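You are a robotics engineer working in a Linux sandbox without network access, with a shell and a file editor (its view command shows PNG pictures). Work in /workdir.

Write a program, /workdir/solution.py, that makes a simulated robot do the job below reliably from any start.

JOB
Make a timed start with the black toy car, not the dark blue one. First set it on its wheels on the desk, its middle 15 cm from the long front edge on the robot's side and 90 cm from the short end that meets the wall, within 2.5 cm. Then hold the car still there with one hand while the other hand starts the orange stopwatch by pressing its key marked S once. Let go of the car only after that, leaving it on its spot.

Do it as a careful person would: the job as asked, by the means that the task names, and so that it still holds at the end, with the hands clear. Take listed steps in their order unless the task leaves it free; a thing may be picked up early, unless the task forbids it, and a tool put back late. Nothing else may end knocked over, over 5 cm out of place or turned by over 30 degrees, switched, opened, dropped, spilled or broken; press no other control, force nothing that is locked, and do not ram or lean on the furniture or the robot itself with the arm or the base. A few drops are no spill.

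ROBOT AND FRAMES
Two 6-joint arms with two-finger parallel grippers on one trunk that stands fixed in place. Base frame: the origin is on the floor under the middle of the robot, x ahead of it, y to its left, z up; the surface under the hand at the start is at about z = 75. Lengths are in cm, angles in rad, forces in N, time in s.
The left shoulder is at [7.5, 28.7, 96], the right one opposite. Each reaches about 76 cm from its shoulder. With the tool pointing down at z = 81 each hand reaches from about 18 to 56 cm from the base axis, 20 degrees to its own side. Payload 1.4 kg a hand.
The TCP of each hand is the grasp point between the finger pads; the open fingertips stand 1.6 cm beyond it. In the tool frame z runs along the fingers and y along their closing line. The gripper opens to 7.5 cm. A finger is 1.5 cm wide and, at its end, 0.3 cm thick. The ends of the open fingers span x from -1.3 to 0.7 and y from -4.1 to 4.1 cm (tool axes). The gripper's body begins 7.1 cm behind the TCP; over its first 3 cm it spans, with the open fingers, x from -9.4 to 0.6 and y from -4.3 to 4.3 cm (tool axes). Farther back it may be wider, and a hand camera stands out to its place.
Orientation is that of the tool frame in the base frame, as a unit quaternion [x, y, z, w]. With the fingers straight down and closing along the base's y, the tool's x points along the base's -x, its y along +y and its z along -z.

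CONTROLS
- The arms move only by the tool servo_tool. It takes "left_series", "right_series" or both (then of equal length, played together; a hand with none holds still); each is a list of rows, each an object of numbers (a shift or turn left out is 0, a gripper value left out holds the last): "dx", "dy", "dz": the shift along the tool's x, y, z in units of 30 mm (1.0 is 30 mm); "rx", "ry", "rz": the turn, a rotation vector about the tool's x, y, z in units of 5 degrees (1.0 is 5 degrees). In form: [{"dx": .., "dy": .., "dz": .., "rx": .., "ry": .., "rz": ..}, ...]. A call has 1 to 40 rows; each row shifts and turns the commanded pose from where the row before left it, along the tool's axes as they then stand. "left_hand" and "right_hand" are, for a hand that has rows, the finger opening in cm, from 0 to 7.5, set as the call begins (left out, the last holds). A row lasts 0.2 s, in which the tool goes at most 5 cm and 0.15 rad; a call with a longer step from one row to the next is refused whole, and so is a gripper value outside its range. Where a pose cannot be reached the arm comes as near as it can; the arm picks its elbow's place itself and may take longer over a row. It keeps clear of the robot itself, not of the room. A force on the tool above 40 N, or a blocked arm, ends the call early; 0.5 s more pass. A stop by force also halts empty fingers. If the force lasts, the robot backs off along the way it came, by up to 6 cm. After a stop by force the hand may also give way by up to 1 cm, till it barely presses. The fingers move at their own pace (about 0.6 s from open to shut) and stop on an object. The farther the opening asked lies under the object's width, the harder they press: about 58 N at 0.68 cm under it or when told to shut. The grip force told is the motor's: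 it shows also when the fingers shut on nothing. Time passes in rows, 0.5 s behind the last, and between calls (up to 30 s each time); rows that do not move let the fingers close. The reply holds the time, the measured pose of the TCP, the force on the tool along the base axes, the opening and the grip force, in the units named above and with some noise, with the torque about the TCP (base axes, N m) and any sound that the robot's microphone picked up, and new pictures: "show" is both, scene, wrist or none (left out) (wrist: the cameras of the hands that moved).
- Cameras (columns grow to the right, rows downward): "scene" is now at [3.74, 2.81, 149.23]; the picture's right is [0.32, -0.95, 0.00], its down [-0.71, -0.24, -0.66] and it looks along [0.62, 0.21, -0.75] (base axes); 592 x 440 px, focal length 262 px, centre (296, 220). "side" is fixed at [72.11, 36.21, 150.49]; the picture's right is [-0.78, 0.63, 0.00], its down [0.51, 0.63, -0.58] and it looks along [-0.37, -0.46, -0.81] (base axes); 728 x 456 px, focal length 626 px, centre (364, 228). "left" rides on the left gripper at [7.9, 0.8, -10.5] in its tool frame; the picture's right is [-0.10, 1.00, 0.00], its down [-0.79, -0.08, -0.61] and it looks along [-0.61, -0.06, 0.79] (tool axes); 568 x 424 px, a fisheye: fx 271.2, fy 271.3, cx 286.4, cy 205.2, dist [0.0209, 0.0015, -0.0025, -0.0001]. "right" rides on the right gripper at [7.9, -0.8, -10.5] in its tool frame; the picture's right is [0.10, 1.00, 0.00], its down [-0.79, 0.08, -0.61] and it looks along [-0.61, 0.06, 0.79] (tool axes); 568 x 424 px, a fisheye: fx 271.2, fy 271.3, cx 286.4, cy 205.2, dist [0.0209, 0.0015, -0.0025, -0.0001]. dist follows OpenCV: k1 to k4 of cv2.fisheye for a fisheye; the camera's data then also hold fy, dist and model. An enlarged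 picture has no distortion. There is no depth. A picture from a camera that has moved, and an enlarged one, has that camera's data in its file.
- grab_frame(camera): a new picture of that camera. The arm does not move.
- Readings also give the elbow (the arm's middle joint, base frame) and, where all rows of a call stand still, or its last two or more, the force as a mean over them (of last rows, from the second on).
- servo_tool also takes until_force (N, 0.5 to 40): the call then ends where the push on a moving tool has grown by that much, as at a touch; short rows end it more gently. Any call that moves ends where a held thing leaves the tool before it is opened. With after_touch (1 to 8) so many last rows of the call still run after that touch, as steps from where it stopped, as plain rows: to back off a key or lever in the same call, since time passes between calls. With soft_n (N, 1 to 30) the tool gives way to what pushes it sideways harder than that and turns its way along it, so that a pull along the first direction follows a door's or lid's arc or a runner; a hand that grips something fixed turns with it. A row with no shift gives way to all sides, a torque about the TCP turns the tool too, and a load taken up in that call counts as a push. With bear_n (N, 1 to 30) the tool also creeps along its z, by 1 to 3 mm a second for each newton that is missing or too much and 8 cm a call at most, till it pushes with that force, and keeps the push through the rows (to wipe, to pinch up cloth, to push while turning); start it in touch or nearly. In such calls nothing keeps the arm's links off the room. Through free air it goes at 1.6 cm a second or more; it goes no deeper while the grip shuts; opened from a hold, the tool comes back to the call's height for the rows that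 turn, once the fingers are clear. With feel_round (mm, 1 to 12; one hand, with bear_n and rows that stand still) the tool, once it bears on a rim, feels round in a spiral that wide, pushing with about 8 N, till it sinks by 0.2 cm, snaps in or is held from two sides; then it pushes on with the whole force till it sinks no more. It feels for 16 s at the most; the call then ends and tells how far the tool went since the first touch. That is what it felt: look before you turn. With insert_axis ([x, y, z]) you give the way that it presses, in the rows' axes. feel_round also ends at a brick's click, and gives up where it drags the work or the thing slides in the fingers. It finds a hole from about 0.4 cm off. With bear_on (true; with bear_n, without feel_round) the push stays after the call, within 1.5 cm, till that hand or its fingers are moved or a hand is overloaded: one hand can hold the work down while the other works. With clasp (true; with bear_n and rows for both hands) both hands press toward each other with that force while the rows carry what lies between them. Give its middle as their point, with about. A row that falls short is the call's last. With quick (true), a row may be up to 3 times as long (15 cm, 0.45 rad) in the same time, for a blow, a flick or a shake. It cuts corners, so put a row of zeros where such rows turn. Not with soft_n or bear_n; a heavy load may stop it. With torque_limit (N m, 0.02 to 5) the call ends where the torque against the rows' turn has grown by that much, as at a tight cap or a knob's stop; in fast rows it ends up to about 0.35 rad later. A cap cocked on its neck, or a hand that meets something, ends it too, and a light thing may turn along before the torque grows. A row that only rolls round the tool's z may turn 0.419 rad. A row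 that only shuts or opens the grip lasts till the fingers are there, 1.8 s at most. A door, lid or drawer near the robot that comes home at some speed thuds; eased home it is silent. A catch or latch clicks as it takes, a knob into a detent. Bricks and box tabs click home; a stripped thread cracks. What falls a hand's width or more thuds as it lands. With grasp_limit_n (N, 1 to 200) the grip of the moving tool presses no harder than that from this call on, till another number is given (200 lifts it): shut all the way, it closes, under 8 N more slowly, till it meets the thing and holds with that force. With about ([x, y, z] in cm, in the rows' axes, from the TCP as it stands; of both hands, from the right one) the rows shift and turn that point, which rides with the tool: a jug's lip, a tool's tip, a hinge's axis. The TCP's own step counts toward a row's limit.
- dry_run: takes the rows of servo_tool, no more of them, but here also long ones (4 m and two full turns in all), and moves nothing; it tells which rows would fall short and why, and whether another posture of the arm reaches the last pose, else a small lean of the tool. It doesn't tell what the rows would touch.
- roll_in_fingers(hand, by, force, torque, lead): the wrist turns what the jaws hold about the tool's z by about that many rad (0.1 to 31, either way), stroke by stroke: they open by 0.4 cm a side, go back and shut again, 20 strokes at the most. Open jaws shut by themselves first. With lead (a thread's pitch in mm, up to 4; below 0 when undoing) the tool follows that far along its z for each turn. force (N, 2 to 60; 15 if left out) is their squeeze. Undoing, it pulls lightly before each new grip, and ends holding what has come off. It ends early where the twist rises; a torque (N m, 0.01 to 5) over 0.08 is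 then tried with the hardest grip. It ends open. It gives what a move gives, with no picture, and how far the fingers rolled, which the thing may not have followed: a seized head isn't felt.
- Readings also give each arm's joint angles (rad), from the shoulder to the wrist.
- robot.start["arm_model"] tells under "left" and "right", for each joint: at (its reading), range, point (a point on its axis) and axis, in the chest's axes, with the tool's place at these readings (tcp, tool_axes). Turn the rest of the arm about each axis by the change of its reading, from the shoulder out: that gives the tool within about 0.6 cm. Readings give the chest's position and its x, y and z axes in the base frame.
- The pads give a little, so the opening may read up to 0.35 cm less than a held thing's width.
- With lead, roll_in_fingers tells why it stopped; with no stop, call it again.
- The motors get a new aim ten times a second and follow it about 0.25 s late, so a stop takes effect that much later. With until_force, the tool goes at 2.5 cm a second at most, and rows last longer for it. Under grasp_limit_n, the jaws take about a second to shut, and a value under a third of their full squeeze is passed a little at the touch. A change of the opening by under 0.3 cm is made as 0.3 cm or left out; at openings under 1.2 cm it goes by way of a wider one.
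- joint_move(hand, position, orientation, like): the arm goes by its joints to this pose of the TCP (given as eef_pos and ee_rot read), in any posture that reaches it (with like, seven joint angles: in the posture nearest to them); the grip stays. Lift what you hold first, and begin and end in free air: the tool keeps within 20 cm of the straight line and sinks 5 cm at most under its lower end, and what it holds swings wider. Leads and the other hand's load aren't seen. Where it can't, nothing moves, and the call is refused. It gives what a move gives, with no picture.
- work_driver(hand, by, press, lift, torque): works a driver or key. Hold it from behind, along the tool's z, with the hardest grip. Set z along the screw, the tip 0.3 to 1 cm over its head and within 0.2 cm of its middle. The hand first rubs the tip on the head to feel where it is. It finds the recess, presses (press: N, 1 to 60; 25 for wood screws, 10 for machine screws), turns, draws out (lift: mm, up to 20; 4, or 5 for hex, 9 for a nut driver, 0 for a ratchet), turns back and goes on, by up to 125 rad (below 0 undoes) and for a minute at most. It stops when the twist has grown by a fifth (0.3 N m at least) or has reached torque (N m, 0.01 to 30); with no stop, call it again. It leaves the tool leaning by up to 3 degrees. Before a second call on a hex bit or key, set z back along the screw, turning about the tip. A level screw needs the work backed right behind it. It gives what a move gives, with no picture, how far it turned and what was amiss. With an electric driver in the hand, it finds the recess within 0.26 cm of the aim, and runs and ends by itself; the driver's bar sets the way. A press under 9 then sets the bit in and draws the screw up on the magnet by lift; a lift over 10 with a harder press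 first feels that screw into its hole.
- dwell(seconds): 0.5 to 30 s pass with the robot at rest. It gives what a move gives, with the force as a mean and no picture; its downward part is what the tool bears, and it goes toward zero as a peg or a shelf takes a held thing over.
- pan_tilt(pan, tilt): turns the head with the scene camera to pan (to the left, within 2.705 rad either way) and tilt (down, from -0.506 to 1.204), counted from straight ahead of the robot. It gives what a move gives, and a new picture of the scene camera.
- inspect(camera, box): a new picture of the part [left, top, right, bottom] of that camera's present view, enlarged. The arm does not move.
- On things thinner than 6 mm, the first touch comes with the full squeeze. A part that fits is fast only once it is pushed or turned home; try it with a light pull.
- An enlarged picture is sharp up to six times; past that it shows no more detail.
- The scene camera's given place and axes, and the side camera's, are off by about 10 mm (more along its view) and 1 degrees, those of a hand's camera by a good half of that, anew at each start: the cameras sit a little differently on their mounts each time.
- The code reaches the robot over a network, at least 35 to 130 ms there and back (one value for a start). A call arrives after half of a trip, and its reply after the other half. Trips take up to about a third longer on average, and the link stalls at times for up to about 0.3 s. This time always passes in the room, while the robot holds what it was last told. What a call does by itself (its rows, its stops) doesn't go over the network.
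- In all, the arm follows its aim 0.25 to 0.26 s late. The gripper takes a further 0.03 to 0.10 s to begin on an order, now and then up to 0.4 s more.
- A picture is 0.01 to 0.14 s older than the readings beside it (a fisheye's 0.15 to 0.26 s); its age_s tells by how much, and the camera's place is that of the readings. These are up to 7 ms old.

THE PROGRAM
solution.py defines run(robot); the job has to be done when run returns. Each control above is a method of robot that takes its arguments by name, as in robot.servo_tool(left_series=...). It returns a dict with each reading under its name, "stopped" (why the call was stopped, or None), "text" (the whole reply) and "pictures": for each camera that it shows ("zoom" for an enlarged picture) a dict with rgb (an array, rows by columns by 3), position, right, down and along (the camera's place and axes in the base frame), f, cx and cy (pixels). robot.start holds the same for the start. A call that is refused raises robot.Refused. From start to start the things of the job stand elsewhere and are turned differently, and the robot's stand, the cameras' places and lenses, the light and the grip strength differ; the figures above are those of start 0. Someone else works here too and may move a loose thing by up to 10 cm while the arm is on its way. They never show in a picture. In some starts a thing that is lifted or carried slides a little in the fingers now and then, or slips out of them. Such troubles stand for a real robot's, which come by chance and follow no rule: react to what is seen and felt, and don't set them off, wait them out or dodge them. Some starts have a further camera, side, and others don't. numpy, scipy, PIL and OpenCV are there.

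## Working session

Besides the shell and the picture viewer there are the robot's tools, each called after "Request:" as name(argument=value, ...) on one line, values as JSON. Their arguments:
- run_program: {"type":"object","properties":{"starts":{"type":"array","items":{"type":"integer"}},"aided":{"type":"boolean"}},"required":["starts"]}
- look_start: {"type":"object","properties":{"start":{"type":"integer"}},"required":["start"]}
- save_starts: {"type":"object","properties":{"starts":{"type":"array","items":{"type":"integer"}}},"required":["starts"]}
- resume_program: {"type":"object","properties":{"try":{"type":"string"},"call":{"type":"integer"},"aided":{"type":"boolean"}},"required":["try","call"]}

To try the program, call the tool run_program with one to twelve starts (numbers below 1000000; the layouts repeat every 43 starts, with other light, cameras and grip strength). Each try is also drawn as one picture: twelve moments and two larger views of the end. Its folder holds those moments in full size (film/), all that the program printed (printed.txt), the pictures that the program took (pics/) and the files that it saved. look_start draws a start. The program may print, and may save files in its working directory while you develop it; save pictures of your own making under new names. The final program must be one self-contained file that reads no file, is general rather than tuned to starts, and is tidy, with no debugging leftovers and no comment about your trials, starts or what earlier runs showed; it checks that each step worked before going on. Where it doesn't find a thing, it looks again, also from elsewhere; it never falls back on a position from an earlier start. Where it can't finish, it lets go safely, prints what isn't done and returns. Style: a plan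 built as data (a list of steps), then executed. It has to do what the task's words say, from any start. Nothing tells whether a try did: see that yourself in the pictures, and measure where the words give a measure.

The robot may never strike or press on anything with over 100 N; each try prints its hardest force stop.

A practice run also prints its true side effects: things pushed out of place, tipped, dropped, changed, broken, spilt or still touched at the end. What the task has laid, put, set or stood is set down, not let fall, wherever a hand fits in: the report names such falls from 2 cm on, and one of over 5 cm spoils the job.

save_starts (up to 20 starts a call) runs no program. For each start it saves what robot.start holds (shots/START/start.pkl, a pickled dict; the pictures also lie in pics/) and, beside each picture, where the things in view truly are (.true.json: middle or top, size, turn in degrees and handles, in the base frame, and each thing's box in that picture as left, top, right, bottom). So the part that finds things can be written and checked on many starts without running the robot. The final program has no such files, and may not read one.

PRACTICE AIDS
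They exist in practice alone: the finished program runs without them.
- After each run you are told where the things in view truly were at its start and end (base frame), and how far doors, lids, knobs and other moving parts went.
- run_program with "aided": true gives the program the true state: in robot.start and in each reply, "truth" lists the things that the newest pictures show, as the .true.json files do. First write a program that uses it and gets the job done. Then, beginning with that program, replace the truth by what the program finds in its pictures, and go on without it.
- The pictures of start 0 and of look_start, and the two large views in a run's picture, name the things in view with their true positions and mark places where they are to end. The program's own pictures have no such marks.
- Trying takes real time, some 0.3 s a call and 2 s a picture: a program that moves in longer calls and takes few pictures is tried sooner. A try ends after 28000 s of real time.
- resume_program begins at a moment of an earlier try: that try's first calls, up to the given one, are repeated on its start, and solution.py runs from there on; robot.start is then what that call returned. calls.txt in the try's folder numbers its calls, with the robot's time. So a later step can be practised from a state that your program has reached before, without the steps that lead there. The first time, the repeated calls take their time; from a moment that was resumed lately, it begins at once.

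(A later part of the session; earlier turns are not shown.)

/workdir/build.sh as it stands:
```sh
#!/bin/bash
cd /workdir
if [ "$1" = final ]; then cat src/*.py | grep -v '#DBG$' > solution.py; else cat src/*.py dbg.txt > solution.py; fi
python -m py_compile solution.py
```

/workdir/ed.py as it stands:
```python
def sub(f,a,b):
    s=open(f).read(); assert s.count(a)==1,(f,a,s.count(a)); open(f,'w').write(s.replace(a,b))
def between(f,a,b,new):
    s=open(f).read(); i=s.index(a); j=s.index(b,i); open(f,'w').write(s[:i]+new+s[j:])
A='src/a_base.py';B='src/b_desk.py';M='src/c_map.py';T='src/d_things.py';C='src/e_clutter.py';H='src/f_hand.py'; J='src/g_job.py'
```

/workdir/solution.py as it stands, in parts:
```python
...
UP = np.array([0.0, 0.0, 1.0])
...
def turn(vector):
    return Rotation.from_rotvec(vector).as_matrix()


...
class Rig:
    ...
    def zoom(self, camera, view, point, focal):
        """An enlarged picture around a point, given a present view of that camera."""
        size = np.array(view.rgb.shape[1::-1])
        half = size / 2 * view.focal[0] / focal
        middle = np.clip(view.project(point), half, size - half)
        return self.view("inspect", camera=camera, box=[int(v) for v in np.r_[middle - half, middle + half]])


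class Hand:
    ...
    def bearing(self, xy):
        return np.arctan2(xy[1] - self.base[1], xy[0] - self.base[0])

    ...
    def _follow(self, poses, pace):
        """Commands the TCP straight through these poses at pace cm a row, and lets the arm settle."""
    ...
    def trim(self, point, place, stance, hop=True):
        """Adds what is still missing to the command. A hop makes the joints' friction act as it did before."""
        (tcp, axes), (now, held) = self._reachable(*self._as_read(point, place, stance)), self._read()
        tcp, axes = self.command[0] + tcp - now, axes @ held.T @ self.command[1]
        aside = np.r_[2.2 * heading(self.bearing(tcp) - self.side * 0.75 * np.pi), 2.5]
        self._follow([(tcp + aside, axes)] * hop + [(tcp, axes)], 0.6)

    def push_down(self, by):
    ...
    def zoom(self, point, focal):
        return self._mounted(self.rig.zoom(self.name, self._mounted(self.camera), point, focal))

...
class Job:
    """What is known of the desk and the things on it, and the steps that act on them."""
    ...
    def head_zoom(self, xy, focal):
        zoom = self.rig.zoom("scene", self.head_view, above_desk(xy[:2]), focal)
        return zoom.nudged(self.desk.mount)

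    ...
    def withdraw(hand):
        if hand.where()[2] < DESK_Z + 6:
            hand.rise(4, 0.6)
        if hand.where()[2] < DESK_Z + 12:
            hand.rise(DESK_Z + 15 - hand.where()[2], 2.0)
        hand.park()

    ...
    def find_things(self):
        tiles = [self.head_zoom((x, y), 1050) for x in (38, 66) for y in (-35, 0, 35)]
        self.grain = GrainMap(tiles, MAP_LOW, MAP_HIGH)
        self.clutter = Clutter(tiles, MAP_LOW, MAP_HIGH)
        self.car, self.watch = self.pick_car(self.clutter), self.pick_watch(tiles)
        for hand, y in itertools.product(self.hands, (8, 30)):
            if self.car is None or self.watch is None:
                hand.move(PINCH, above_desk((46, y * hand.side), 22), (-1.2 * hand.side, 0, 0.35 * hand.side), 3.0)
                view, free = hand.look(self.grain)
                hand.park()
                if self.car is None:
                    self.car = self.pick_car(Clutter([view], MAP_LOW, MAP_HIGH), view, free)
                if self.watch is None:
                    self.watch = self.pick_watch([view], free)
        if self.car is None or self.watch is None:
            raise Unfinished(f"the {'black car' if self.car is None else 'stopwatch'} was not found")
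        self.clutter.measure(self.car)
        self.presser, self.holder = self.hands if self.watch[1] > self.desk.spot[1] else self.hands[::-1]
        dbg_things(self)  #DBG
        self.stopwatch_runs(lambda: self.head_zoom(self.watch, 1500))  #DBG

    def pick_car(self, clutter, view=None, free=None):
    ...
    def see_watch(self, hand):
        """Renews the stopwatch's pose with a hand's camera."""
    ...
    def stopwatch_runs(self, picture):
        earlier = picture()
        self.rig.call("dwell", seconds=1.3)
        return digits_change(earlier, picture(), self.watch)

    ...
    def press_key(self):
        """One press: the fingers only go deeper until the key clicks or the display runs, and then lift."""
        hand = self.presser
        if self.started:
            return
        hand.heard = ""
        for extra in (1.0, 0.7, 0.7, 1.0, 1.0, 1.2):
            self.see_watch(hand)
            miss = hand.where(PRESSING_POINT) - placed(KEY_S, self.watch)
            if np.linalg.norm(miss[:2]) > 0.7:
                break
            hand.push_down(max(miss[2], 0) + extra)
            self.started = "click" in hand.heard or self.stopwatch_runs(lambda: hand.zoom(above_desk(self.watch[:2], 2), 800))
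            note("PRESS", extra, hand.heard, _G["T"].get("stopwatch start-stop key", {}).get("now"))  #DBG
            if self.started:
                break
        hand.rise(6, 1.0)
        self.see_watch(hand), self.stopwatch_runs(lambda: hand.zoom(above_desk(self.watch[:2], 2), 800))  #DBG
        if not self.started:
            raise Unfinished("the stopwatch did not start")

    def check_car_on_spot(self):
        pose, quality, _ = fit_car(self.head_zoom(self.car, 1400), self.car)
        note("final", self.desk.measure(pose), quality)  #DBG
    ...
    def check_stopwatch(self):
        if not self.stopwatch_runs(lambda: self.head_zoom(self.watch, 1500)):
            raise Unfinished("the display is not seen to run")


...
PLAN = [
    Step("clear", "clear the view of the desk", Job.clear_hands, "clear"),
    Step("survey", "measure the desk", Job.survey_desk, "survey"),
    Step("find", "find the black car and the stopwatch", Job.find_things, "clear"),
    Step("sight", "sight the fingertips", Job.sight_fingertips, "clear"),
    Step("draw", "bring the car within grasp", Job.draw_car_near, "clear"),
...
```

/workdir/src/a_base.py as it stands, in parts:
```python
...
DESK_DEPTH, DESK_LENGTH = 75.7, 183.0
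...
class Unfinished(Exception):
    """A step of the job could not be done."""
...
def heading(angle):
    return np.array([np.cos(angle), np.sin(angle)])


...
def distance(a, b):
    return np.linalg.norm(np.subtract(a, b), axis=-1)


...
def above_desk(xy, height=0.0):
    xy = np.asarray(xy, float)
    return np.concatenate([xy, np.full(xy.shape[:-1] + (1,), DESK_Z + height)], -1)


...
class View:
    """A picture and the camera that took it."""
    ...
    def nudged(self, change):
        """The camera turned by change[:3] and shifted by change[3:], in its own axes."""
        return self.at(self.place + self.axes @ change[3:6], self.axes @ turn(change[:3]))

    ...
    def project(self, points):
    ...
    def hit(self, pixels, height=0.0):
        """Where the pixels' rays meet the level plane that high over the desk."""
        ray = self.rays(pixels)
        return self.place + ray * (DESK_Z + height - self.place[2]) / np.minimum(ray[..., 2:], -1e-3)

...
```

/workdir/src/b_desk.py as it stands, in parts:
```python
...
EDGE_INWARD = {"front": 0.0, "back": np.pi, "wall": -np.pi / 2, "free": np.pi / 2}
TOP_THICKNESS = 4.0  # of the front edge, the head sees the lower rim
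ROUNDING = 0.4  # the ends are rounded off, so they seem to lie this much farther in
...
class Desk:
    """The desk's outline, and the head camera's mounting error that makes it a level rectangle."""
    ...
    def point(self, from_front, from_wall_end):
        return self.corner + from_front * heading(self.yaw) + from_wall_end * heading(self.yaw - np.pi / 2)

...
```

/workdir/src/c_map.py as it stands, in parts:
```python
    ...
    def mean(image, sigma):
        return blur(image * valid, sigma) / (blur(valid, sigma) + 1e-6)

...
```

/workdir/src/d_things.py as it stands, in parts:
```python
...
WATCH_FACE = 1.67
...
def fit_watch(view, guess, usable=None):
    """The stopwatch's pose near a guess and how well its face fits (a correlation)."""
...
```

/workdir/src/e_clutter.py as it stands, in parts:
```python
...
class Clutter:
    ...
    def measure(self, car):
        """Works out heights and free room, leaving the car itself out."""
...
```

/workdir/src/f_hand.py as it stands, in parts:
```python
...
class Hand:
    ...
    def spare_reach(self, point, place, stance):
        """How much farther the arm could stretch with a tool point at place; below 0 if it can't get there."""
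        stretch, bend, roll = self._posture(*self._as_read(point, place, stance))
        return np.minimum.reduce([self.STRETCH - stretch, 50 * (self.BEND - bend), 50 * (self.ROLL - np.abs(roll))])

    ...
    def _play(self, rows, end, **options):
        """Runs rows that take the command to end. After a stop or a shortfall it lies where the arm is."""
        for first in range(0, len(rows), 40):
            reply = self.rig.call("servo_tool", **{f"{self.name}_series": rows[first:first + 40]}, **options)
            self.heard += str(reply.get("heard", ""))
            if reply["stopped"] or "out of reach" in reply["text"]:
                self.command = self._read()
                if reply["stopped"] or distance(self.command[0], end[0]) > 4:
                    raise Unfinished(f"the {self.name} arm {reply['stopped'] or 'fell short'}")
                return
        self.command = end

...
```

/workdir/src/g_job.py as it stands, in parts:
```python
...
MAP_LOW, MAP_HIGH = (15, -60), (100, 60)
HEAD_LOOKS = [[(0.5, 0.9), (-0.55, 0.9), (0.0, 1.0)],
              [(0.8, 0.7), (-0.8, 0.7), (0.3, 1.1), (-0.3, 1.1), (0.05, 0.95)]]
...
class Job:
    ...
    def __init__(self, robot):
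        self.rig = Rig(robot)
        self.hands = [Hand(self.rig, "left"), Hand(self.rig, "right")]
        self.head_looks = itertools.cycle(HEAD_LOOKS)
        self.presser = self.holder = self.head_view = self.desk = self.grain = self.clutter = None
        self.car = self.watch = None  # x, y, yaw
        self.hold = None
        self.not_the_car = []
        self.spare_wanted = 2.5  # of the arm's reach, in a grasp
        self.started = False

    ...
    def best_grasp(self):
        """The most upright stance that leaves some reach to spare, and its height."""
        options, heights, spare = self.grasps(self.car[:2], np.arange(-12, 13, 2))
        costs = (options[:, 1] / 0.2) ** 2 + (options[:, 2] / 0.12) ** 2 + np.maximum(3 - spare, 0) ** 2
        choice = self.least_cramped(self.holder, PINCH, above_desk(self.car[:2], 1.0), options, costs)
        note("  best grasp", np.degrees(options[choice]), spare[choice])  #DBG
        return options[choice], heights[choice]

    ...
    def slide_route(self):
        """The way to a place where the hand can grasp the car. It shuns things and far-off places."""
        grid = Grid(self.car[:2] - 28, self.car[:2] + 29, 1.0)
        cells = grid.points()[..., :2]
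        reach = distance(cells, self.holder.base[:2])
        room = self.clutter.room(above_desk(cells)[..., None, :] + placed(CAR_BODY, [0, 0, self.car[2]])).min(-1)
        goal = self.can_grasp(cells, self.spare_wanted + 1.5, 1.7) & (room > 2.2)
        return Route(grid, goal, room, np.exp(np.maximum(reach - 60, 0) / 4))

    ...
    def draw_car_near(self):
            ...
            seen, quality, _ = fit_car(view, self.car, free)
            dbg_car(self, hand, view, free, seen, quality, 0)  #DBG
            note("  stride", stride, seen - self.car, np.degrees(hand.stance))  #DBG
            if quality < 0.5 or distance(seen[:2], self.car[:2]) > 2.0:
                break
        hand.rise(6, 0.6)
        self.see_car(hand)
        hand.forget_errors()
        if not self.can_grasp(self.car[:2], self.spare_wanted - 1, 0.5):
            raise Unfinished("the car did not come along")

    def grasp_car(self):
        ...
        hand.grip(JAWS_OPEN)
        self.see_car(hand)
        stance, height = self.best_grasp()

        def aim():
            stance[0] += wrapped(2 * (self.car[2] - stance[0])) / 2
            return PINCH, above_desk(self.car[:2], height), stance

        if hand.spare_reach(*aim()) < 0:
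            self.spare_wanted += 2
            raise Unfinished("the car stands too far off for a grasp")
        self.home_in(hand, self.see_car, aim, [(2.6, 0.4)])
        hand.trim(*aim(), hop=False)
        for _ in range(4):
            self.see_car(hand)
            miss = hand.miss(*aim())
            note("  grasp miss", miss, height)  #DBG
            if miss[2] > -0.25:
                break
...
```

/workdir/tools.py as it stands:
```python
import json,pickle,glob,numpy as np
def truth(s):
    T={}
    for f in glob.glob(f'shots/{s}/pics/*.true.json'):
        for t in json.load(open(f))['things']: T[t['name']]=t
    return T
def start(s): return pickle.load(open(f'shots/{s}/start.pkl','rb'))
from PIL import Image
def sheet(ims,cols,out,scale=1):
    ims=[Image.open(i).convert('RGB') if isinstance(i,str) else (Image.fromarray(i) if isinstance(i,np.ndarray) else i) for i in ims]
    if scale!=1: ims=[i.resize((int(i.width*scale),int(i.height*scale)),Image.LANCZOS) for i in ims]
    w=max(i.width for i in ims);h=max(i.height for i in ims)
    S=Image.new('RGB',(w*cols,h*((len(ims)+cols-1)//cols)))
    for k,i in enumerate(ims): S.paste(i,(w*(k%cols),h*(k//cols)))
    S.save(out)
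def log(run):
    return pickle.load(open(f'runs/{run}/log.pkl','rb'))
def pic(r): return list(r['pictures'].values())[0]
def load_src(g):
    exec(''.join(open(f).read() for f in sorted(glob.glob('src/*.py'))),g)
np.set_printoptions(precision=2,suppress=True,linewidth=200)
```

```bash
cd /workdir && cat src/b_desk.py; python - <<'E'
from tools import *
L=log('014_start13')
for i,(c,r) in enumerate(L):
    if r.get('stopped'):
        for j in (i-1,i): q=L[j][1]; print(q['clock'],q['right_eef_pos'],q['right_joint angles'],q['right_wrist_force'],q['right_gripper_width'])
E
grep -h "^desk" runs/01[34]_*/out.txt | awk '{print $(NF-8),$(NF-6),$(NF-4),$(NF-2),$NF}' | sed -E 's/([0-9]\.[0-9]{2})[0-9]+/\1/g' | tr '\n' ';'
```

```text
# ---------------------------------------------------------------- the desk

EDGE_INWARD = {"front": 0.0, "back": np.pi, "wall": -np.pi / 2, "free": np.pi / 2}
TOP_THICKNESS = 4.0  # of the front edge, the head sees the lower rim
ROUNDING = 0.4  # the ends are rounded off, so they seem to lie this much farther in


def edge_strength(view, edge, base, inward, along, across):
    """How much a strip of the picture, sampled across a line, looks like that edge of the desk."""
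    n = heading(inward)
    xy = base + along[:, None, None] * heading(inward + np.pi / 2) + across[None, :, None] * n
    rgb, seen = view.sample(above_desk(xy))
    rgb = cv2.blur(rgb, (1, 5))
    cell = across[1] - across[0]
    reach = int(round(1.2 / cell))
    red = rgb[..., 0]
    warmth = (red - rgb[..., 2]) / (rgb.sum(-1) + 30)
    inner, outer = np.roll(red, -reach, 1), np.roll(red, reach, 1)
    usable = np.roll(seen, reach, 1) & np.roll(seen, -reach, 1) & (np.roll(warmth, -reach, 1) > 0.05)
    usable &= inner > 0.55 * np.median(view.rgb[..., 0])
    if edge in ("back", "wall"):
        level, usable = 12 * warmth, usable & (outer > 0.5 * inner)
    else:
        level = red / 70
    slope = ndimage.gaussian_filter1d(level, 0.3 / cell, axis=1, order=1) / cell
    usable[:, :reach] = usable[:, -reach:] = False
    return np.maximum(slope, 0) * usable, xy


def trace_edge(views, edge, base, inward, half_length, half_width, swing):
    """The strongest straight edge near a guess: its line and, for each view, its pixels."""
    along = np.arange(-half_length, half_length, 0.5)
    across = np.arange(-half_width, half_width, 0.25)
    best = (0.0, base, inward)
    for angle in inward + np.arange(-swing, swing, 0.4 / half_length):
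        strength = [edge_strength(v, edge, base, angle, along[::2], across)[0] for v in views]
        score = ndimage.gaussian_filter1d(np.minimum(strength, 1.0).sum((0, 1)), 1.0)
        if score.max() > best[0]:
            best = (score.max(), base + across[score.argmax()] * heading(angle), angle)
    pixels = []
    for view in views:
        strength, xy = edge_strength(view, edge, best[1], best[2], along, np.arange(-2.6, 2.6, 0.05))
        peak = strength.argmax(1)
        rows = np.flatnonzero((strength.max(1) > 0.25) & (np.abs(peak - 52) < 26))
        pixels.append(view.project(above_desk(xy[rows, peak[rows]])))
    return best[1], best[2], pixels


class Desk:
    """The desk's outline, and the head camera's mounting error that makes it a level rectangle."""

    def __init__(self, views):
        front, yaw, traces = trace_edge(views, "front", np.array([32.0, 0.0]), 0.0, 80, 22, 0.26)
        ahead, left = heading(yaw), heading(yaw + np.pi / 2)
        middle = front + ahead * DESK_DEPTH / 2
        traces = {"front": traces}
        wall, _, traces["wall"] = trace_edge(views, "wall", middle + 85 * left, yaw - np.pi / 2, 34, 35, 0.08)
        traces["back"] = trace_edge(views, "back", wall + ahead * DESK_DEPTH / 2 - left * DESK_LENGTH / 2,
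                                    yaw + np.pi, 88, 10, 0.06)[2]
        traces["free"] = trace_edge(views, "free", wall - left * DESK_LENGTH, yaw + np.pi / 2, 34, 12, 0.08)[2]

        def gaps(p):
            out = {}
            for edge, per_view in traces.items():
                height = -TOP_THICKNESS if edge == "front" else 0.0
                xy = np.vstack([v.nudged(p).hit(px, height)[:, :2] for v, px in zip(views, per_view)])
                offset = {"front": 0.0, "back": p[9], "wall": -ROUNDING, "free": p[10] - ROUNDING}[edge]
                out[edge] = (xy - p[6:8]) @ heading(p[8] + EDGE_INWARD[edge]) + offset
            return out

        def misfit(p, scale):
            gap = np.concatenate(list(gaps(p).values()))
            return np.r_[np.sign(gap) * scale * np.sqrt(np.log1p((gap / scale) ** 2)) / 0.4,
                         p[:3] / 0.017, p[3:6] / 1.0, (p[9:] - [DESK_DEPTH, DESK_LENGTH]) / 0.3]

        p = np.r_[np.zeros(6), wall - ahead * DESK_DEPTH / 2, yaw, DESK_DEPTH, DESK_LENGTH]
        for scale in (2.0, 0.2):
            p = least_squares(misfit, p, args=(scale,), x_scale="jac", max_nfev=30).x
        self.mount, self.corner, self.yaw = p[:6], p[6:8], p[8]
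        support = {edge: int((np.abs(gap) < 0.35).sum()) for edge, gap in gaps(p).items()}
        self.dbg = support, {e: len(g) for e, g in gaps(p).items()}, p, traces  #DBG
        self.trusted = (min(support.values()) >= 30 and np.abs(p[:3]).max() < 0.07
                        and np.abs(p[3:6]).max() < 4.5)
        self.spot = self.point(SPOT_FROM_FRONT, SPOT_FROM_WALL_END)

    def point(self, from_front, from_wall_end):
        return self.corner + from_front * heading(self.yaw) + from_wall_end * heading(self.yaw - np.pi / 2)

    def measure(self, xy):
        """Distances from the front edge and from the wall end."""
        d = np.asarray(xy)[..., :2] - self.corner
        return np.stack([d @ heading(self.yaw), d @ heading(self.yaw - np.pi / 2)], -1)
125.5 [58.09, -28.23, 88.36] [0.01, 1.105, 0.0, 0.511, 1.323, 1.679, 0.759] [-2.7, 0.0, -2.3] 5.61
130.0 [19.46, -45.15, 98.85] [-0.845, -0.054, 0.0, 1.854, 1.388, 1.573, 0.009] [-2.8, 2.5, -3.8] 5.61
0.32 692, 190, 486, 190};-0.52 741, 214, 236, 86};0.25 676, 199, 451, 128};-0.01 1053, 332, 704, 172};0.27 685, 199, 461, 129};-0.69 706, 211, 298, 85};0.74 688, 175, 314, 142};0.54 667, 138, 475, 100};1.02 753, 179, 438, 180};0.68 683, 177, 472, 157};-0.00 1049, 256, 763, 210};0.39 656, 212, 311, 118};0.52 692, 213, 466, 151};0.69 726, 200, 361, 171};1.01 468, 157, 260, 156};0.06 795, 228, 450, 217};0.63 701, 221, 422, 155};-0.03 1050, 328, 651, 219};0.54 731, 149, 454, 83};-0.38 656, 119, 472, 85};-0.93 731, 124, 251, 114};0.61 709, 186, 270, 175};0.63 731, 179, 423, 135};0.05 1055, 238, 672, 204};1.08 769, 172, 320, 164};1.07 729, 125, 341, 108};0.81 698, 201, 400, 140};0.70 721, 162, 481, 176};0.01 1097, 317, 698, 250};
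```

```bash
cd /workdir && cat > surv.py <<'E'
import sys,re,glob
from tools import *
load_src(globals())
def note(*a): pass
import os
if not os.path.exists('surv.pkl') or 'new' in sys.argv:
    D=[]
    for d in sorted(glob.glob('runs/01[1-9]_*'))+sorted(glob.glob('runs/02*')):
        if not os.path.exists(d+'/log.pkl'): continue
        L=log(d[5:]); T={}
        for c,r in L[::-1]:
            for t in r.get('truth') or []: T[t['name']]=t
        if 'stopwatch' not in T: continue
        i=0
        while i<len(L):
            if L[i][0]=='pan_tilt':
                j=i
                while L[j][0]=='pan_tilt': j+=1
                if L[j][0]=='inspect': D.append((d[5:],[pic(r) for c,r in L[i:j]],pic(L[j+1][1])))
                i=j
            i+=1
    pickle.dump(D,open('surv.pkl','wb'))
D=pickle.load(open('surv.pkl','rb'))
def f(x):
    name,heads,tile=x
    d=Desk([View(p) for p in heads]); v=View(tile).nudged(d.mount)
    p,q=fit_watch(v,np.r_[d.point(14.95,68.0),d.yaw])
    return name,len(heads),d.measure(p)-[14.95,68.0],d.dbg[2][9:]-[DESK_DEPTH,DESK_LENGTH],d.trusted
if __name__=='__main__':
    from multiprocessing import Pool
    R=Pool(8).map(f,D)
    for n in sorted({r[1] for r in R}):
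        E=np.array([r[2] for r in R if r[1]==n]); print(n,len(E),'mean',E.mean(0),'std',E.std(0),'max',np.abs(E).max(0))
    for r in R:
        if np.linalg.norm(r[2])>0.6 or not r[4]: print(r)
E
python surv.py; nproc
cat > t5.py <<'E'
from surv import *
for name,heads,tile in D:
    if name==sys.argv[1]:
        V=[View(p) for p in heads]; d=Desk(V); ims=[]
        print(d.dbg[:3])
        for k,v in enumerate(V[:2]):
            im=v.rgb.copy()
            for e,per in d.dbg[3].items():
                for p in per[k]: im[int(round(p[1])),int(round(p[0]))]=(0,255,0)
            ims.append(im)
        sheet(ims,2,'v/a.png',1.2); break
E
python t5.py 014_start17
```

```text
3 29 mean [ 0.08 -0.13] std [0.07 0.26] max [0.32 0.97]
5 8 mean [-0.14 -0.51] std [0.03 0.27] max [0.19 0.92]
('013_start10', 5, array([-0.14, -0.92]), array([-1.67, -1.35]), np.True_)
('014_start13', 5, array([-0.12, -0.66]), array([-1.6 , -1.28]), np.True_)
('014_start17', 3, array([0.32, 0.97]), array([-1.83,  0.07]), np.True_)
('014_start21', 3, array([-0.12, -0.7 ]), array([-0.89,  0.08]), np.True_)
2
({'front': 731, 'wall': 124, 'back': 251, 'free': 114}, {'front': 745, 'wall': 226, 'back': 501, 'free': 127}, array([ -0.01,   0.01,   0.01,   0.48,  -1.53,  -2.38,  27.  ,  78.36,  -0.02,  73.87, 183.07]))
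```

View /workdir/v/a.png

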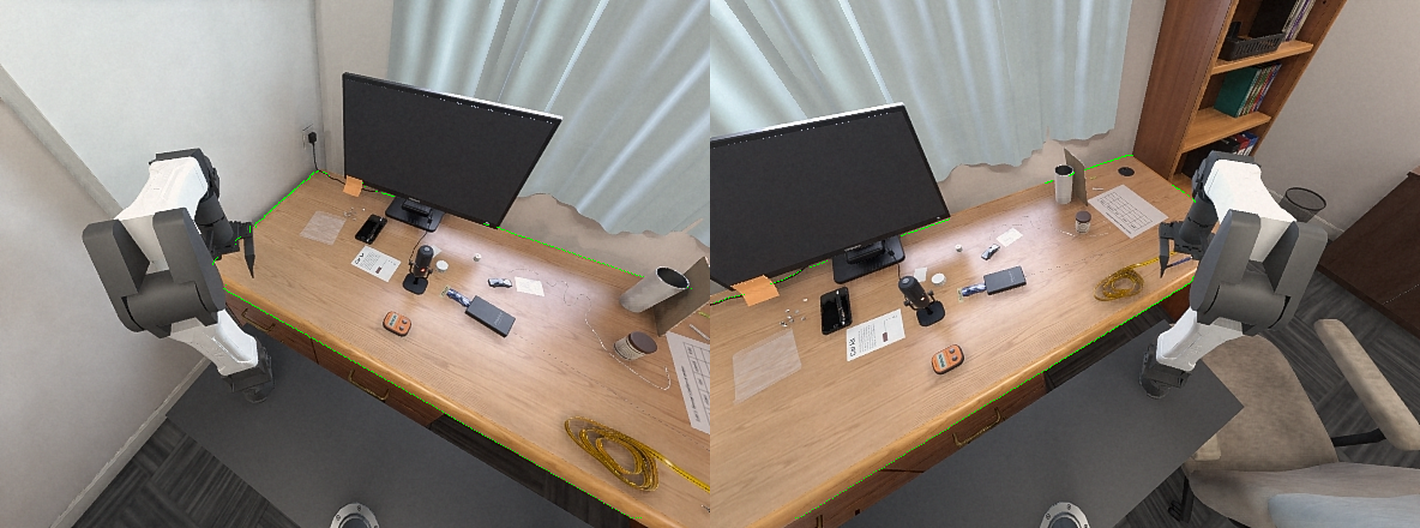

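```bash
cd /workdir && cat > t6.py <<'E'
from surv import *
from collections import defaultdict
def prep(x):
    name,heads,tile=x
    V=[View(p) for p in heads]; d=Desk(V); t=View(tile); v=t.nudged(d.mount)
    p,q=fit_watch(v,np.r_[d.point(14.95,68.0),d.yaw])
    px=v.project(above_desk(p[:2],WATCH_FACE))
    for w in V+[t]: w.rgb=None
    return name,[vars(w) for w in V],d.dbg[3],vars(t),px,d.dbg[2]
if not os.path.exists('prep.pkl'):
    G=defaultdict(list)
    for x in D: G[x[0]].append(x)
    X=list(D)+[(n,g[0][1]+g[1][1],g[1][2]) for n,g in G.items() if len(g)>1]
    pickle.dump([prep(x) for x in X],open('prep.pkl','wb'))
P=pickle.load(open('prep.pkl','rb'))
def mk(v):
    w=View.__new__(View); w.__dict__.update(v); return w
def fit(x,dep,ln,sd,sig=0.4,thick=4.0,drop=()):
    name,V,traces,t,px,p=x; V=[mk(v) for v in V]
    def gaps(p):
        out=[]
        for edge,per in traces.items():
            if edge in drop: continue
            xy=np.vstack([v.nudged(p).hit(q,-thick if edge=='front' else 0)[:,:2] for v,q in zip(V,per)])
            out.append((xy-p[6:8])@heading(p[8]+EDGE_INWARD[edge])+{"front":0,"back":p[9],"wall":0,"free":p[10]}[edge])
        return np.concatenate(out)
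    def mis(p,s=0.2):
        g=gaps(p); return np.r_[np.sign(g)*s*np.sqrt(np.log1p((g/s)**2))/sig,p[:3]/0.017,p[3:6],(p[9:]-[dep,ln])/sd]
    p=least_squares(mis,p,args=(1.0,),x_scale='jac',max_nfev=10).x
    p=least_squares(mis,p,x_scale='jac',max_nfev=20).x
    w=mk(t).nudged(p).hit(px,WATCH_FACE)[:2]-p[6:8]
    return np.r_[len(V),w@heading(p[8])-14.95,w@heading(p[8]-np.pi/2)-68,p[9:],np.degrees(p[8]),p[3:6]]
def rep(*a,**k):
    R=np.array([fit(x,*a,**k) for x in P]); print(a,k)
    for n in (3,5,8):
        E=R[R[:,0]==n][:,1:]; print('  ',n,len(E),E.mean(0),E.std(0),np.abs(E-E.mean(0)).max(0)[:2])
if __name__=='__main__':
    rep(75.7,182.2,5); rep(74,181,0.3); rep(74,181,0.3,sig=1.0); rep(74,181,0.3,drop=('back',))
E
time python t6.py
```

```text
(75.7, 182.2, 5) {}
   3 29 [ -0.16  -1.24  73.56 180.09   0.12   0.01  -0.24  -0.35] [0.12 0.53 0.71 1.47 0.81 0.6  1.05 0.78] [0.46 2.45]
   5 8 [ -0.23  -1.46  73.44 179.62   0.02   0.06  -0.2    0.02] [0.03 0.19 0.13 0.25 0.08 0.66 0.43 0.46] [0.04 0.29]
   8 7 [ -0.23  -1.38  73.48 179.76   0.02   0.21  -0.15  -0.03] [0.03 0.2  0.11 0.17 0.06 0.68 0.44 0.5 ] [0.05 0.31]
(74, 181, 0.3) {}
   3 29 [ -0.07  -0.98  73.95 180.91   0.22  -0.02  -0.3   -0.63] [0.07 0.35 0.28 0.14 0.63 0.55 0.91 0.81] [0.27 1.37]
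   5 8 [ -0.19  -1.2   73.72 180.31   0.01   0.08  -0.33  -0.1 ] [0.03 0.22 0.08 0.2  0.04 0.64 0.44 0.47] [0.05 0.44]
   8 7 [ -0.19  -1.2   73.68 180.25   0.02   0.21  -0.26  -0.13] [0.03 0.21 0.08 0.16 0.04 0.66 0.45 0.5 ] [0.06 0.38]
(74, 181, 0.3) {'sig': 1.0}
   3 29 [ -0.08  -1.01  74.01 180.96   0.24  -0.05  -0.21  -0.58] [0.05 0.17 0.12 0.06 0.36 0.46 0.56 0.74] [0.14 0.52]
   5 8 [ -0.16  -1.03  73.92 180.79  -0.01   0.08  -0.38  -0.18] [0.03 0.17 0.1  0.08 0.04 0.61 0.39 0.46] [0.04 0.33]
   8 7 [ -0.15  -1.03  73.88 180.74   0.02   0.2   -0.36  -0.24] [0.03 0.18 0.09 0.09 0.03 0.64 0.42 0.49] [0.05 0.33]
(74, 181, 0.3) {'drop': ('back',)}
   3 29 [ -0.07  -0.99  74.   180.89   0.38  -0.03  -0.26  -0.63] [0.06 0.26 0.   0.08 0.52 0.39 0.66 0.76] [0.17 0.54]
   5 8 [ -0.18  -1.12  74.   180.35   0.03   0.19  -0.28  -0.15] [0.03 0.2  0.   0.15 0.04 0.64 0.43 0.49] [0.05 0.37]
   8 7 [ -0.18  -1.13  74.   180.18   0.01   0.34  -0.26  -0.17] [0.03 0.19 0.   0.17 0.04 0.65 0.46 0.51] [0.05 0.34]
real	1m55.906s
user	2m29.717s
sys	0m0.311s
```

```bash
cd /workdir && python - <<'E'
from ed import *
sub(B,"TOP_THICKNESS = 4.0  # of the front edge, the head sees the lower rim\nROUNDING = 0.4  # the ends are rounded off, so they seem to lie this much farther in",
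"FRONT_RIM = 3.4  # of the front edge, the head sees a rim this far below the top\nROUNDING = 1.4  # the other edges curve away, so they seem to lie this much farther in")
sub(B,"-TOP_THICKNESS","-FRONT_RIM")
sub(B,'"back": p[9], "wall"','"back": p[9] - ROUNDING, "wall"')
sub(B,"** 2)) / 0.4,","** 2)),")
sub(J,"[[(0.5, 0.9), (-0.55, 0.9), (0.0, 1.0)],","[[(0.8, 0.7), (0.5, 0.9), (-0.8, 0.7), (-0.55, 0.9), (0.0, 1.0)],")
sub(H,"""                if reply["stopped"] or distance(self.command[0], end[0]) > 4:
                    raise Unfinished(f"the {self.name} arm {reply['stopped'] or 'fell short'}")
""","""                harmless = not reply["stopped"] or "blocked" in reply["stopped"]
                if not harmless or distance(self.command[0], end[0]) > 4:
                    raise Unfinished(f"the {self.name} arm {reply['stopped'] or 'fell short'}")
""")
sub(J,"self.spare_wanted + 1.5, 1.7)","self.spare_wanted + 3.0, 1.7)")
sub(J,"""        if hand.spare_reach(*aim()) < 0:
            self.spare_wanted += 2
""","""        if hand.spare_reach(*aim()) < 1.2:
            self.spare_wanted += 2
""")
sub(J,"+ np.maximum(3 - spare, 0) ** 2","+ 1.5 * np.maximum(3.5 - spare, 0) ** 2")
sub(J,"self.spare_wanted = 2.5","self.spare_wanted = 3.0")
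sub(J,"self.spare_wanted - 1, 0.5)","self.spare_wanted - 1.5, 0.5)")
E
./build.sh; python surv.py
```

```text
3 29 mean [0.03 0.14] std [0.04 0.16] max [0.11 0.61]
5 8 mean [-0.01  0.16] std [0.02 0.16] max [0.05 0.41]
('014_start17', 3, array([0.05, 0.61]), array([-0.54,  0.16]), np.True_)
```

```bash
cd /workdir && python - <<'E'
from ed import *
sub(B,"ROUNDING = 1.4","ROUNDING = 1.3")
sub(H,"""        aside = np.r_[2.2 * heading(self.bearing(tcp) - self.side * 0.75 * np.pi), 2.5]
        self._follow([(tcp + aside, axes)] * hop + [(tcp, axes)], 0.6)
""","""        detour = [turn(self.bearing(tcp) * UP) @ [-1.0, -1.5 * self.side, 2.5], 1.5 * UP] if hop else []
        self._follow([(tcp + shift, axes) for shift in detour] + [(tcp, axes)], 0.6)
""")
sub(J,"for extra in (1.0, 0.7, 0.7, 1.0, 1.0, 1.2):","for extra in (1.25, 0.8, 0.8, 1.0, 1.2):")
sub(J,"""        self.see_watch(hand), self.stopwatch_runs(lambda: hand.zoom(above_desk(self.watch[:2], 2), 800))  #DBG
        if not self.started:
            raise Unfinished("the stopwatch did not start")
""","""        if not self.started:
            self.withdraw(hand)
            self.check_stopwatch()
            self.started = True
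""")
sub(J,"""        self.stopwatch_runs(lambda: self.head_zoom(self.watch, 1500))  #DBG
""","")
E
cat > fault.txt <<'E'

_F=Counter()
_ft=Job.find_things; _pc=Job.pick_car; _pw=Job.pick_watch; _ps=Job.pressing_stance
def _pick_car(j,cl,view=None,free=None):
    _F['pc']+=1
    return None if _F['pc']==1 else _pc(j,cl,view,free)
def _pick_watch(j,views,free=None):
    _F['pw']+=1
    return None if _F['pw']==1 else _pw(j,views,free)
def _find(j):
    _ft(j); _F['ft']+=1
    if _F['ft']==1: j.car[:2]+=[-2,-7]
def _stance(j,avoid):
    _F['ps']+=1
    if _F['ps']==1: j.watch[:2]+=[2,-9]
    if _F['ps']==2: j.watch[:2]+=[-2.4,0]
    return _ps(j,avoid)
Job.pick_car=_pick_car; Job.pick_watch=_pick_watch; Job.pressing_stance=_stance
PLAN[2]=PLAN[2]._replace(act=_find)
E
./build.sh; cat fault.txt >> solution.py
```

```text
(no output)
```

Request:
run_program(starts=[13,23,24], aided=true)

```text
start 13: the program ran to its end; ended at 273 s after 136 calls; force stops 0; side effects: none; picture: runs/015_start13/film.png
truly, at the start (base frame, cm): black toy car middle [65.3, -23.5, 76.2], turned -62.0 degrees; oak desk middle [62.9, -13.5, 37.5], turned 0.0 degrees; stopwatch start-stop key middle [41.2, 8.2, 76.8], slid to -0.0 (shut 0.0, open 0.2); soft measuring tape middle [35.5, -49.2, 75.7], its own corners [[32.2, -48.9, 75.1], [35.4, -78.0, 75.0], [36.9, -78.2, 75.0], [32.2, -48.9, 76.7]], 57% lying open; stopwatch reset key middle [38.8, 8.2, 76.8], slid to -0.0 (shut 0.0, open 0.2); stopwatch middle [40.0, 10.0, 75.8], turned 0.0 degrees; pen middle [32.5, -69.0, 75.5], turned 82.0 degrees; microphone mute key middle [56.8, 10.5, 92.5], slid to -0.0 (shut 0.0, open 0.2); microphone head middle [56.8, 10.5, 87.0], turned to -0.0 degrees (shut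 0.0, open 35.0); thread middle [47.6, -59.8, 74.8]; desk microphone middle [56.8, 10.5, 80.0], turned 0.0 degrees; blue toy car middle [58.1, -3.7, 76.2], turned -101.0 degrees; portable drive middle [56.2, -13.7, 76.1], turned 79.0 degrees; top right desk drawer middle [47.3, 10.5, 61.4], slid to 0.0 (shut 0.0, open 40.0); clay tub lid middle [64.3, -50.0, 81.4], turned 0.0 degrees
truly, at the end (base frame, cm): black toy car middle [39.8, -11.9, 76.2], turned 11.0 degrees; oak desk middle [62.9, -13.5, 37.5], turned 0.0 degrees; stopwatch start-stop key middle [41.2, 8.2, 76.8], slid to -0.0 (shut 0.0, open 0.2); soft measuring tape middle [35.5, -49.2, 75.7], its own corners [[32.2, -48.9, 75.1], [35.4, -78.0, 75.0], [36.9, -78.2, 75.0], [32.2, -48.9, 76.7]], 57% lying open; pen middle [32.5, -69.0, 75.5], turned 82.0 degrees; thread middle [47.6, -59.8, 74.8]
truly, parts that move: stopwatch start-stop key slides from 0 (shut) to 2 (open) mm: -0 at the start, -0 to 1.5 on the way, -0 at the end; stopwatch reset key slides from 0 (shut) to 2 (open) mm: -0 at the start, -0 to -0 on the way, -0 at the end; microphone mute key slides from 0 (shut) to 2 (open) mm: -0 at the start, -0 to -0 on the way, -0 at the end; microphone head turns from 0 (shut) to 35 (open) degrees: -0 at the start, -0 to -0 on the way, -0 at the end; top right desk drawer slides from 0 (shut) to 400 (open) mm: 0 at the start, 0 to 0 on the way, 0 at the end; phone home key slides from 0 (shut) to 2 (open) mm: -0 at the start, -0 to -0 on the way, -0 at the end; black car rear left wheel turns from 0 (shut) to 360 (open) degrees: 0 at the start, -149 to 260.1 on the way, 162 at the end; black car front left wheel turns from 0 (shut) to 360 (open) degrees: 0 at the start, -296.5 to 260.8 on the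 way, 6.5 at the end
Could not bring the car within grasp: the black car is not where it was.
Could not aim the other hand at the key S: the stopwatch is not where it was.
The car stands on its spot and the stopwatch runs.

start 23: the program ran to its end; ended at 297 s after 156 calls; force stops 0; side effects: none; picture: runs/015_start23/film.png
truly, at the start (base frame, cm): black toy car middle [66.4, -20.2, 76.2], turned -62.0 degrees; oak desk middle [62.9, -13.5, 37.5], turned 0.0 degrees; stopwatch start-stop key middle [41.2, 8.2, 76.8], slid to -0.0 (shut 0.0, open 0.2); stopwatch reset key middle [38.8, 8.2, 76.8], slid to -0.0 (shut 0.0, open 0.2); stopwatch middle [40.0, 10.0, 75.8], turned 0.0 degrees; microphone mute key middle [56.8, 10.5, 92.5], slid to -0.0 (shut 0.0, open 0.2); microphone head middle [56.8, 10.5, 87.0], turned to -0.0 degrees (shut 0.0, open 35.0); desk microphone middle [56.8, 10.5, 80.0], turned 0.0 degrees; portable drive middle [56.2, -13.7, 76.1], turned 79.0 degrees; blue toy car middle [58.1, -3.7, 76.2], turned -101.0 degrees; soft measuring tape middle [35.5, -49.2, 75.7], its own corners [[32.2, -48.9, 75.1], [35.4, -78.0, 75.0], [36.9, -78.2, 75.0], [32.2, -48.9, 76.7]], 57% lying open; top right desk drawer middle [47.3, 10.5, 61.4], slid to 0.0 (shut 0.0, open 40.0); kit leaflet middle [58.6, 26.0, 75.1], its own corners [[53.0, 18.9, 75.0], [63.5, 18.3, 75.1], [64.2, 33.1, 75.0], [53.7, 33.7, 75.0]], 100% lying open; white bottle cap middle [67.5, 5.0, 76.0], turned 0.0 degrees; microphone cord middle [71.8, 14.5, 78.1]; clay tub lid middle [64.3, -50.0, 81.4], turned 0.0 degrees
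truly, at the end (base frame, cm): black toy car middle [40.2, -12.0, 76.2], turned -30.0 degrees; oak desk middle [62.9, -13.5, 37.5], turned 0.0 degrees; stopwatch start-stop key middle [41.2, 8.2, 76.8], slid to -0.0 (shut 0.0, open 0.2); soft measuring tape middle [35.5, -49.2, 75.7], its own corners [[32.2, -48.9, 75.1], [35.4, -78.0, 75.0], [36.9, -78.2, 75.0], [32.2, -48.9, 76.7]], 57% lying open; pen middle [32.5, -69.0, 75.5], turned 82.0 degrees; thread middle [47.6, -59.8, 74.8]
truly, parts that move: stopwatch start-stop key slides from 0 (shut) to 2 (open) mm: -0 at the start, -0 to 1.5 on the way, -0 at the end; stopwatch reset key slides from 0 (shut) to 2 (open) mm: -0 at the start, -0 to -0 on the way, -0 at the end; microphone mute key slides from 0 (shut) to 2 (open) mm: -0 at the start, -0 to -0 on the way, -0 at the end; microphone head turns from 0 (shut) to 35 (open) degrees: -0 at the start, -0 to -0 on the way, -0 at the end; top right desk drawer slides from 0 (shut) to 400 (open) mm: 0 at the start, 0 to 0 on the way, 0 at the end; phone home key slides from 0 (shut) to 2 (open) mm: -0 at the start, -0 to -0 on the way, -0 at the end; black car rear right wheel turns from 0 (shut) to 360 (open) degrees: 0 at the start, -122.8 to 128.1 on the way, -7.2 at the end; black car front right wheel turns from 0 (shut) to 360 (open) degrees: 0 at the start, 0 to 417.8 on the way, 170.2 at the end
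Could not grasp the car: the black car is not where it was.
Could not aim the other hand at the key S: the stopwatch is not where it was.
The car stands on its spot and the stopwatch runs.

start 24: the program ran to its end; ended at 294 s after 139 calls; force stops 0; side effects: none; picture: runs/015_start24/film.png
truly, at the start (base frame, cm): black toy car middle [67.3, -23.5, 76.2], turned -62.0 degrees; oak desk middle [62.9, -18.5, 37.5], turned 0.0 degrees; stopwatch start-stop key middle [41.2, 3.2, 76.8], slid to -0.0 (shut 0.0, open 0.2); stopwatch reset key middle [38.8, 3.2, 76.8], slid to -0.0 (shut 0.0, open 0.2); stopwatch middle [40.0, 5.0, 75.8], turned 0.0 degrees; microphone mute key middle [56.8, 5.5, 92.5], slid to -0.0 (shut 0.0, open 0.2); microphone head middle [56.8, 5.5, 87.0], turned to -0.0 degrees (shut 0.0, open 35.0); desk microphone middle [56.8, 5.5, 80.0], turned 0.0 degrees; portable drive middle [56.2, -18.7, 76.1], turned 79.0 degrees; blue toy car middle [58.1, -8.7, 76.2], turned -101.0 degrees; top right desk drawer middle [47.3, 5.5, 61.4], slid to 0.0 (shut 0.0, open 40.0); soft measuring tape middle [35.5, -54.2, 75.7], its own corners [[32.2, -53.9, 75.1], [35.4, -83.0, 75.0], [36.9, -83.2, 75.0], [32.2, -53.9, 76.7]], 57% lying open; kit leaflet middle [58.6, 21.0, 75.1], its own corners [[53.0, 13.9, 75.0], [63.5, 13.3, 75.1], [64.2, 28.1, 75.0], [53.7, 28.7, 75.0]], 100% lying open; white bottle cap middle [67.5, 0.0, 76.0], turned 0.0 degrees
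truly, at the end (base frame, cm): black toy car middle [40.7, -16.7, 76.2], turned -29.0 degrees; oak desk middle [62.9, -18.5, 37.5], turned 0.0 degrees; stopwatch start-stop key middle [41.2, 3.2, 76.8], slid to -0.0 (shut 0.0, open 0.2); soft measuring tape middle [35.5, -54.2, 75.7], its own corners [[32.2, -53.9, 75.1], [35.4, -83.0, 75.0], [36.9, -83.2, 75.0], [32.2, -53.9, 76.7]], 57% lying open; pen middle [32.5, -74.0, 75.5], turned 82.0 degrees; black car rear right wheel middle [38.2, -16.5, 75.6], turned to 334.9 degrees (shut 0.0, open 360.0); black car front right wheel middle [42.3, -18.7, 75.6], turned to 317.9 degrees (shut 0.0, open 360.0); thread middle [47.6, -64.8, 74.8]; black car rear left wheel middle [39.2, -14.7, 75.6], turned to 290.9 degrees (shut 0.0, open 360.0); black car front left wheel middle [43.2, -16.9, 75.6], turned to 271.6 degrees (shut 0.0, open 360.0)
truly, parts that move: stopwatch start-stop key slides from 0 (shut) to 2 (open) mm: -0 at the start, -0 to 1.5 on the way, -0 at the end; stopwatch reset key slides from 0 (shut) to 2 (open) mm: -0 at the start, -0 to -0 on the way, -0 at the end; microphone mute key slides from 0 (shut) to 2 (open) mm: -0 at the start, -0 to -0 on the way, -0 at the end; microphone head turns from 0 (shut) to 35 (open) degrees: -0 at the start, -0 to -0 on the way, -0 at the end; top right desk drawer slides from 0 (shut) to 400 (open) mm: 0 at the start, 0 to 0 on the way, 0 at the end; phone home key slides from 0 (shut) to 2 (open) mm: -0 at the start, -0 to -0 on the way, -0 at the end; blue car rear left wheel turns from 0 (shut) to 360 (open) degrees: 2.1 at the start, 2.1 to 2.1 on the way, 2.1 at the end; blue car front right wheel turns from 0 (shut) to 360 (open) degrees: 2.1 at the start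, 2.1 to 2.1 on the way, 2.1 at the end
Could not bring the car within grasp: the black car is not where it was.
Could not aim the other hand at the key S: the stopwatch is not where it was.
The car stands on its spot and the stopwatch runs.
```

```bash
cd /workdir && ./build.sh; python an.py 015; grep -H "FAILED\|PRESS\|^car \|best gr" runs/015_*/out.txt | sed 's/  */ /g' | cut -c10-130
```

```text
start13 moved 0.0 seats 2  err [-0.25  0.1 ] drift [-0.43 -0.22] [10. 20. 12.] tilt ['0'] {'thread': 0.3}
start23 moved 0.0 seats 3  err [0.15 0.  ] drift [ 0.02 -0.1 ] [-30.  10.  12.] tilt ['0'] {}
start24 moved 0.0 seats 1  err [0.65 0.3 ] drift [0.68 0.04] [-30.   9.  12.] tilt ['0'] {}
start13/out.txt:car [ 65.69 -23.41 5.31] [ 65.25 -23.11 76.2 ] watch [39.97 10.16 0. ] [39.89 10.34 75.8 ]
start13/out.txt:FAILED the black car is not where it was
start13/out.txt:car [ 65.36 -23.55 5.19] [ 65.24 -23.34 76.2 ] watch [39.94 10.04 0.01] [39.94 10.16 75.8 ]
start13/out.txt: best grasp [-44.98 20. 6. ] 2.935847707390316
start13/out.txt: best grasp [-46.52 20. 12. ] 1.5936060820266462
start13/out.txt:FAILED the stopwatch is not where it was
start13/out.txt:PRESS 1.25 click 0.15
start23/out.txt:car [43.95 -6.99 1.08] [ 66.15 -19.44 76.2 ] watch [39.61 10.52 0.01] [39.53 10.57 75.8 ]
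start23/out.txt: best grasp [61.98 10. -6. ] 14.925498536147714
start23/out.txt:FAILED the black car is not where it was
start23/out.txt:car [ 66.7 -20.3 5.18] [ 66.46 -20.19 76.2 ] watch [40.07 9.98 0.01] [40.06 10.01 75.8 ]
start23/out.txt: best grasp [-41.84 10. 12. ] 2.231900169443769
start23/out.txt: best grasp [-40.06 10. 12. ] 2.1796496562878716
start23/out.txt:FAILED the stopwatch is not where it was
start23/out.txt:PRESS 1.25 click 0.15
start24/out.txt:car [56.79 5.99 0.86] [ 67.68 -23.35 76.2 ] watch [40.35 4.79 0. ] [40.38 5.15 75.8 ]
start24/out.txt:FAILED the black car is not where it was
start24/out.txt:car [ 67.92 -23.48 5.17] [ 67.68 -23.31 76.2 ] watch [40.24 5.03 0.01] [40.29 5.11 75.8 ]
start24/out.txt: best grasp [-39.09 10. 12. ] 1.732713499667554
start24/out.txt: best grasp [-41.57 10. 12. ] 3.917677150091478
start24/out.txt:FAILED the stopwatch is not where it was
start24/out.txt:PRESS 1.25 click 0.15
```

```bash
cd /workdir && grep -h "^candidate" runs/015_*/out.txt | sed 's/  */ /g' | awk '{q=substr($(NF-1),2); if (q+0>0.5) print}'; echo; grep -h "^candidate" runs/01[234]_*/out.txt | awk '{q=substr($(NF-1),2); if (q+0>0.5) print $(NF-2),$(NF-1),$NF}' | sort | tr '\n' ';'; echo; grep -h "car#" runs/01[2345]_*/out.txt | grep -o "q[-0-9.]* b" | sort | uniq -c | head -14 | tr '\n' ';'; grep -h "watch#" runs/01[2345]_*/out.txt | grep -o " q[-0-9.]* " | sort | uniq -c | head -12 | tr '\n' ';'; grep -h " look" runs/01[2345]_*/out.txt | grep -o "fit [0-9]\.[0-9]" | sort | uniq -c | head -12 | tr '\n' ';'
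```

```text
candidate [55.5 10.99 1.33] s0.66 q0.59 b0.04
candidate [ 65.69 -23.41 5.31] s0.66 q0.75 b0.02
candidate [ 65.36 -23.55 5.19] s0.83 q1.00 b0.04
candidate [55.62 11.26 1.55] s0.66 q0.54 b0.05
candidate [43.95 -6.99 1.08] s0.61 q0.91 b-0.01
candidate [ 66.67 -19.94 5.25] s0.55 q0.64 b0.05
candidate [ 66.7 -20.3 5.18] s0.82 q0.96 b0.04
candidate [58.23 -3.92 4.5 ] s0.64 q0.88 b0.32
candidate [67.1 35.08 1.63] s0.51 q0.56 b0.04
candidate [56.79 5.99 0.86] s0.53 q0.62 b0.06
candidate [ 67.92 -23.48 5.17] s0.80 q0.94 b0.05
candidate [58.64 -8.96 4.55] s0.59 q0.93 b0.30
candidate [67.19 30.25 1.64] s0.54 q0.56 b0.03

s0.48 q0.81 b-0.04;s0.49 q0.55 b0.04;s0.49 q0.56 b0.04;s0.51 q0.55 b0.02;s0.51 q0.55 b0.02;s0.51 q0.56 b0.03;s0.51 q0.64 b0.09;s0.52 q0.55 b0.02;s0.57 q0.82 b0.29;s0.59 q0.84 b0.31;s0.63 q0.83 b0.32;s0.64 q0.86 b0.29;s0.64 q0.92 b0.33;s0.69 q0.83 b0.31;s0.72 q0.99 b0.06;s0.73 q0.80 b0.09;s0.76 q0.99 b0.03;s0.78 q0.86 b0.06;s0.78 q0.98 b0.09;s0.78 q0.99 b0.07;s0.82 q0.99 b0.05;s0.82 q0.99 b0.05;s0.82 q0.99 b0.08;s0.83 q0.96 b0.06;s0.83 q1.00 b0.04;s0.84 q0.98 b0.05;s0.84 q0.98 b0.09;s0.84 q0.99 b0.08;s0.86 q0.99 b0.03;s0.86 q0.99 b0.06;s0.86 q0.99 b0.08;s0.86 q0.99 b0.09;s0.88 q0.99 b0.12;s0.89 q0.98 b0.11;s0.89 q0.99 b0.09;s0.90 q0.98 b0.06;s0.90 q0.98 b0.07;s0.90 q0.99 b0.11;s0.91 q0.96 b0.05;s0.91 q1.00 b0.05;s0.92 q0.95 b0.03;s0.92 q0.98 b0.07;s0.92 q0.99 b0.03;s0.93 q0.97 b0.11;s0.93 q0.99 b0.06;s0.95 q0.94 b0.03;
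      1 q0.62 b;      1 q0.76 b;      1 q0.77 b;      2 q0.78 b;      1 q0.79 b;      5 q0.82 b;      2 q0.84 b;      3 q0.85 b;      1 q0.86 b;      2 q0.88 b;      2 q0.89 b;      3 q0.90 b;     10 q0.91 b;     17 q0.92 b;      1  q0.15 ;      1  q0.17 ;      1  q0.23 ;      1  q0.49 ;      1  q0.51 ;      1  q0.52 ;      2  q0.86 ;      1  q0.87 ;      6  q0.88 ;      6  q0.89 ;     15  q0.90 ;     14  q0.91 ;      1 fit 1.5;      1 fit 1.8;      1 fit 1.9;      4 fit 2.0;      4 fit 2.1;      2 fit 2.4;      5 fit 2.5;      4 fit 2.6;      9 fit 2.7;      2 fit 2.8;     10 fit 2.9;      9 fit 3.0;
```

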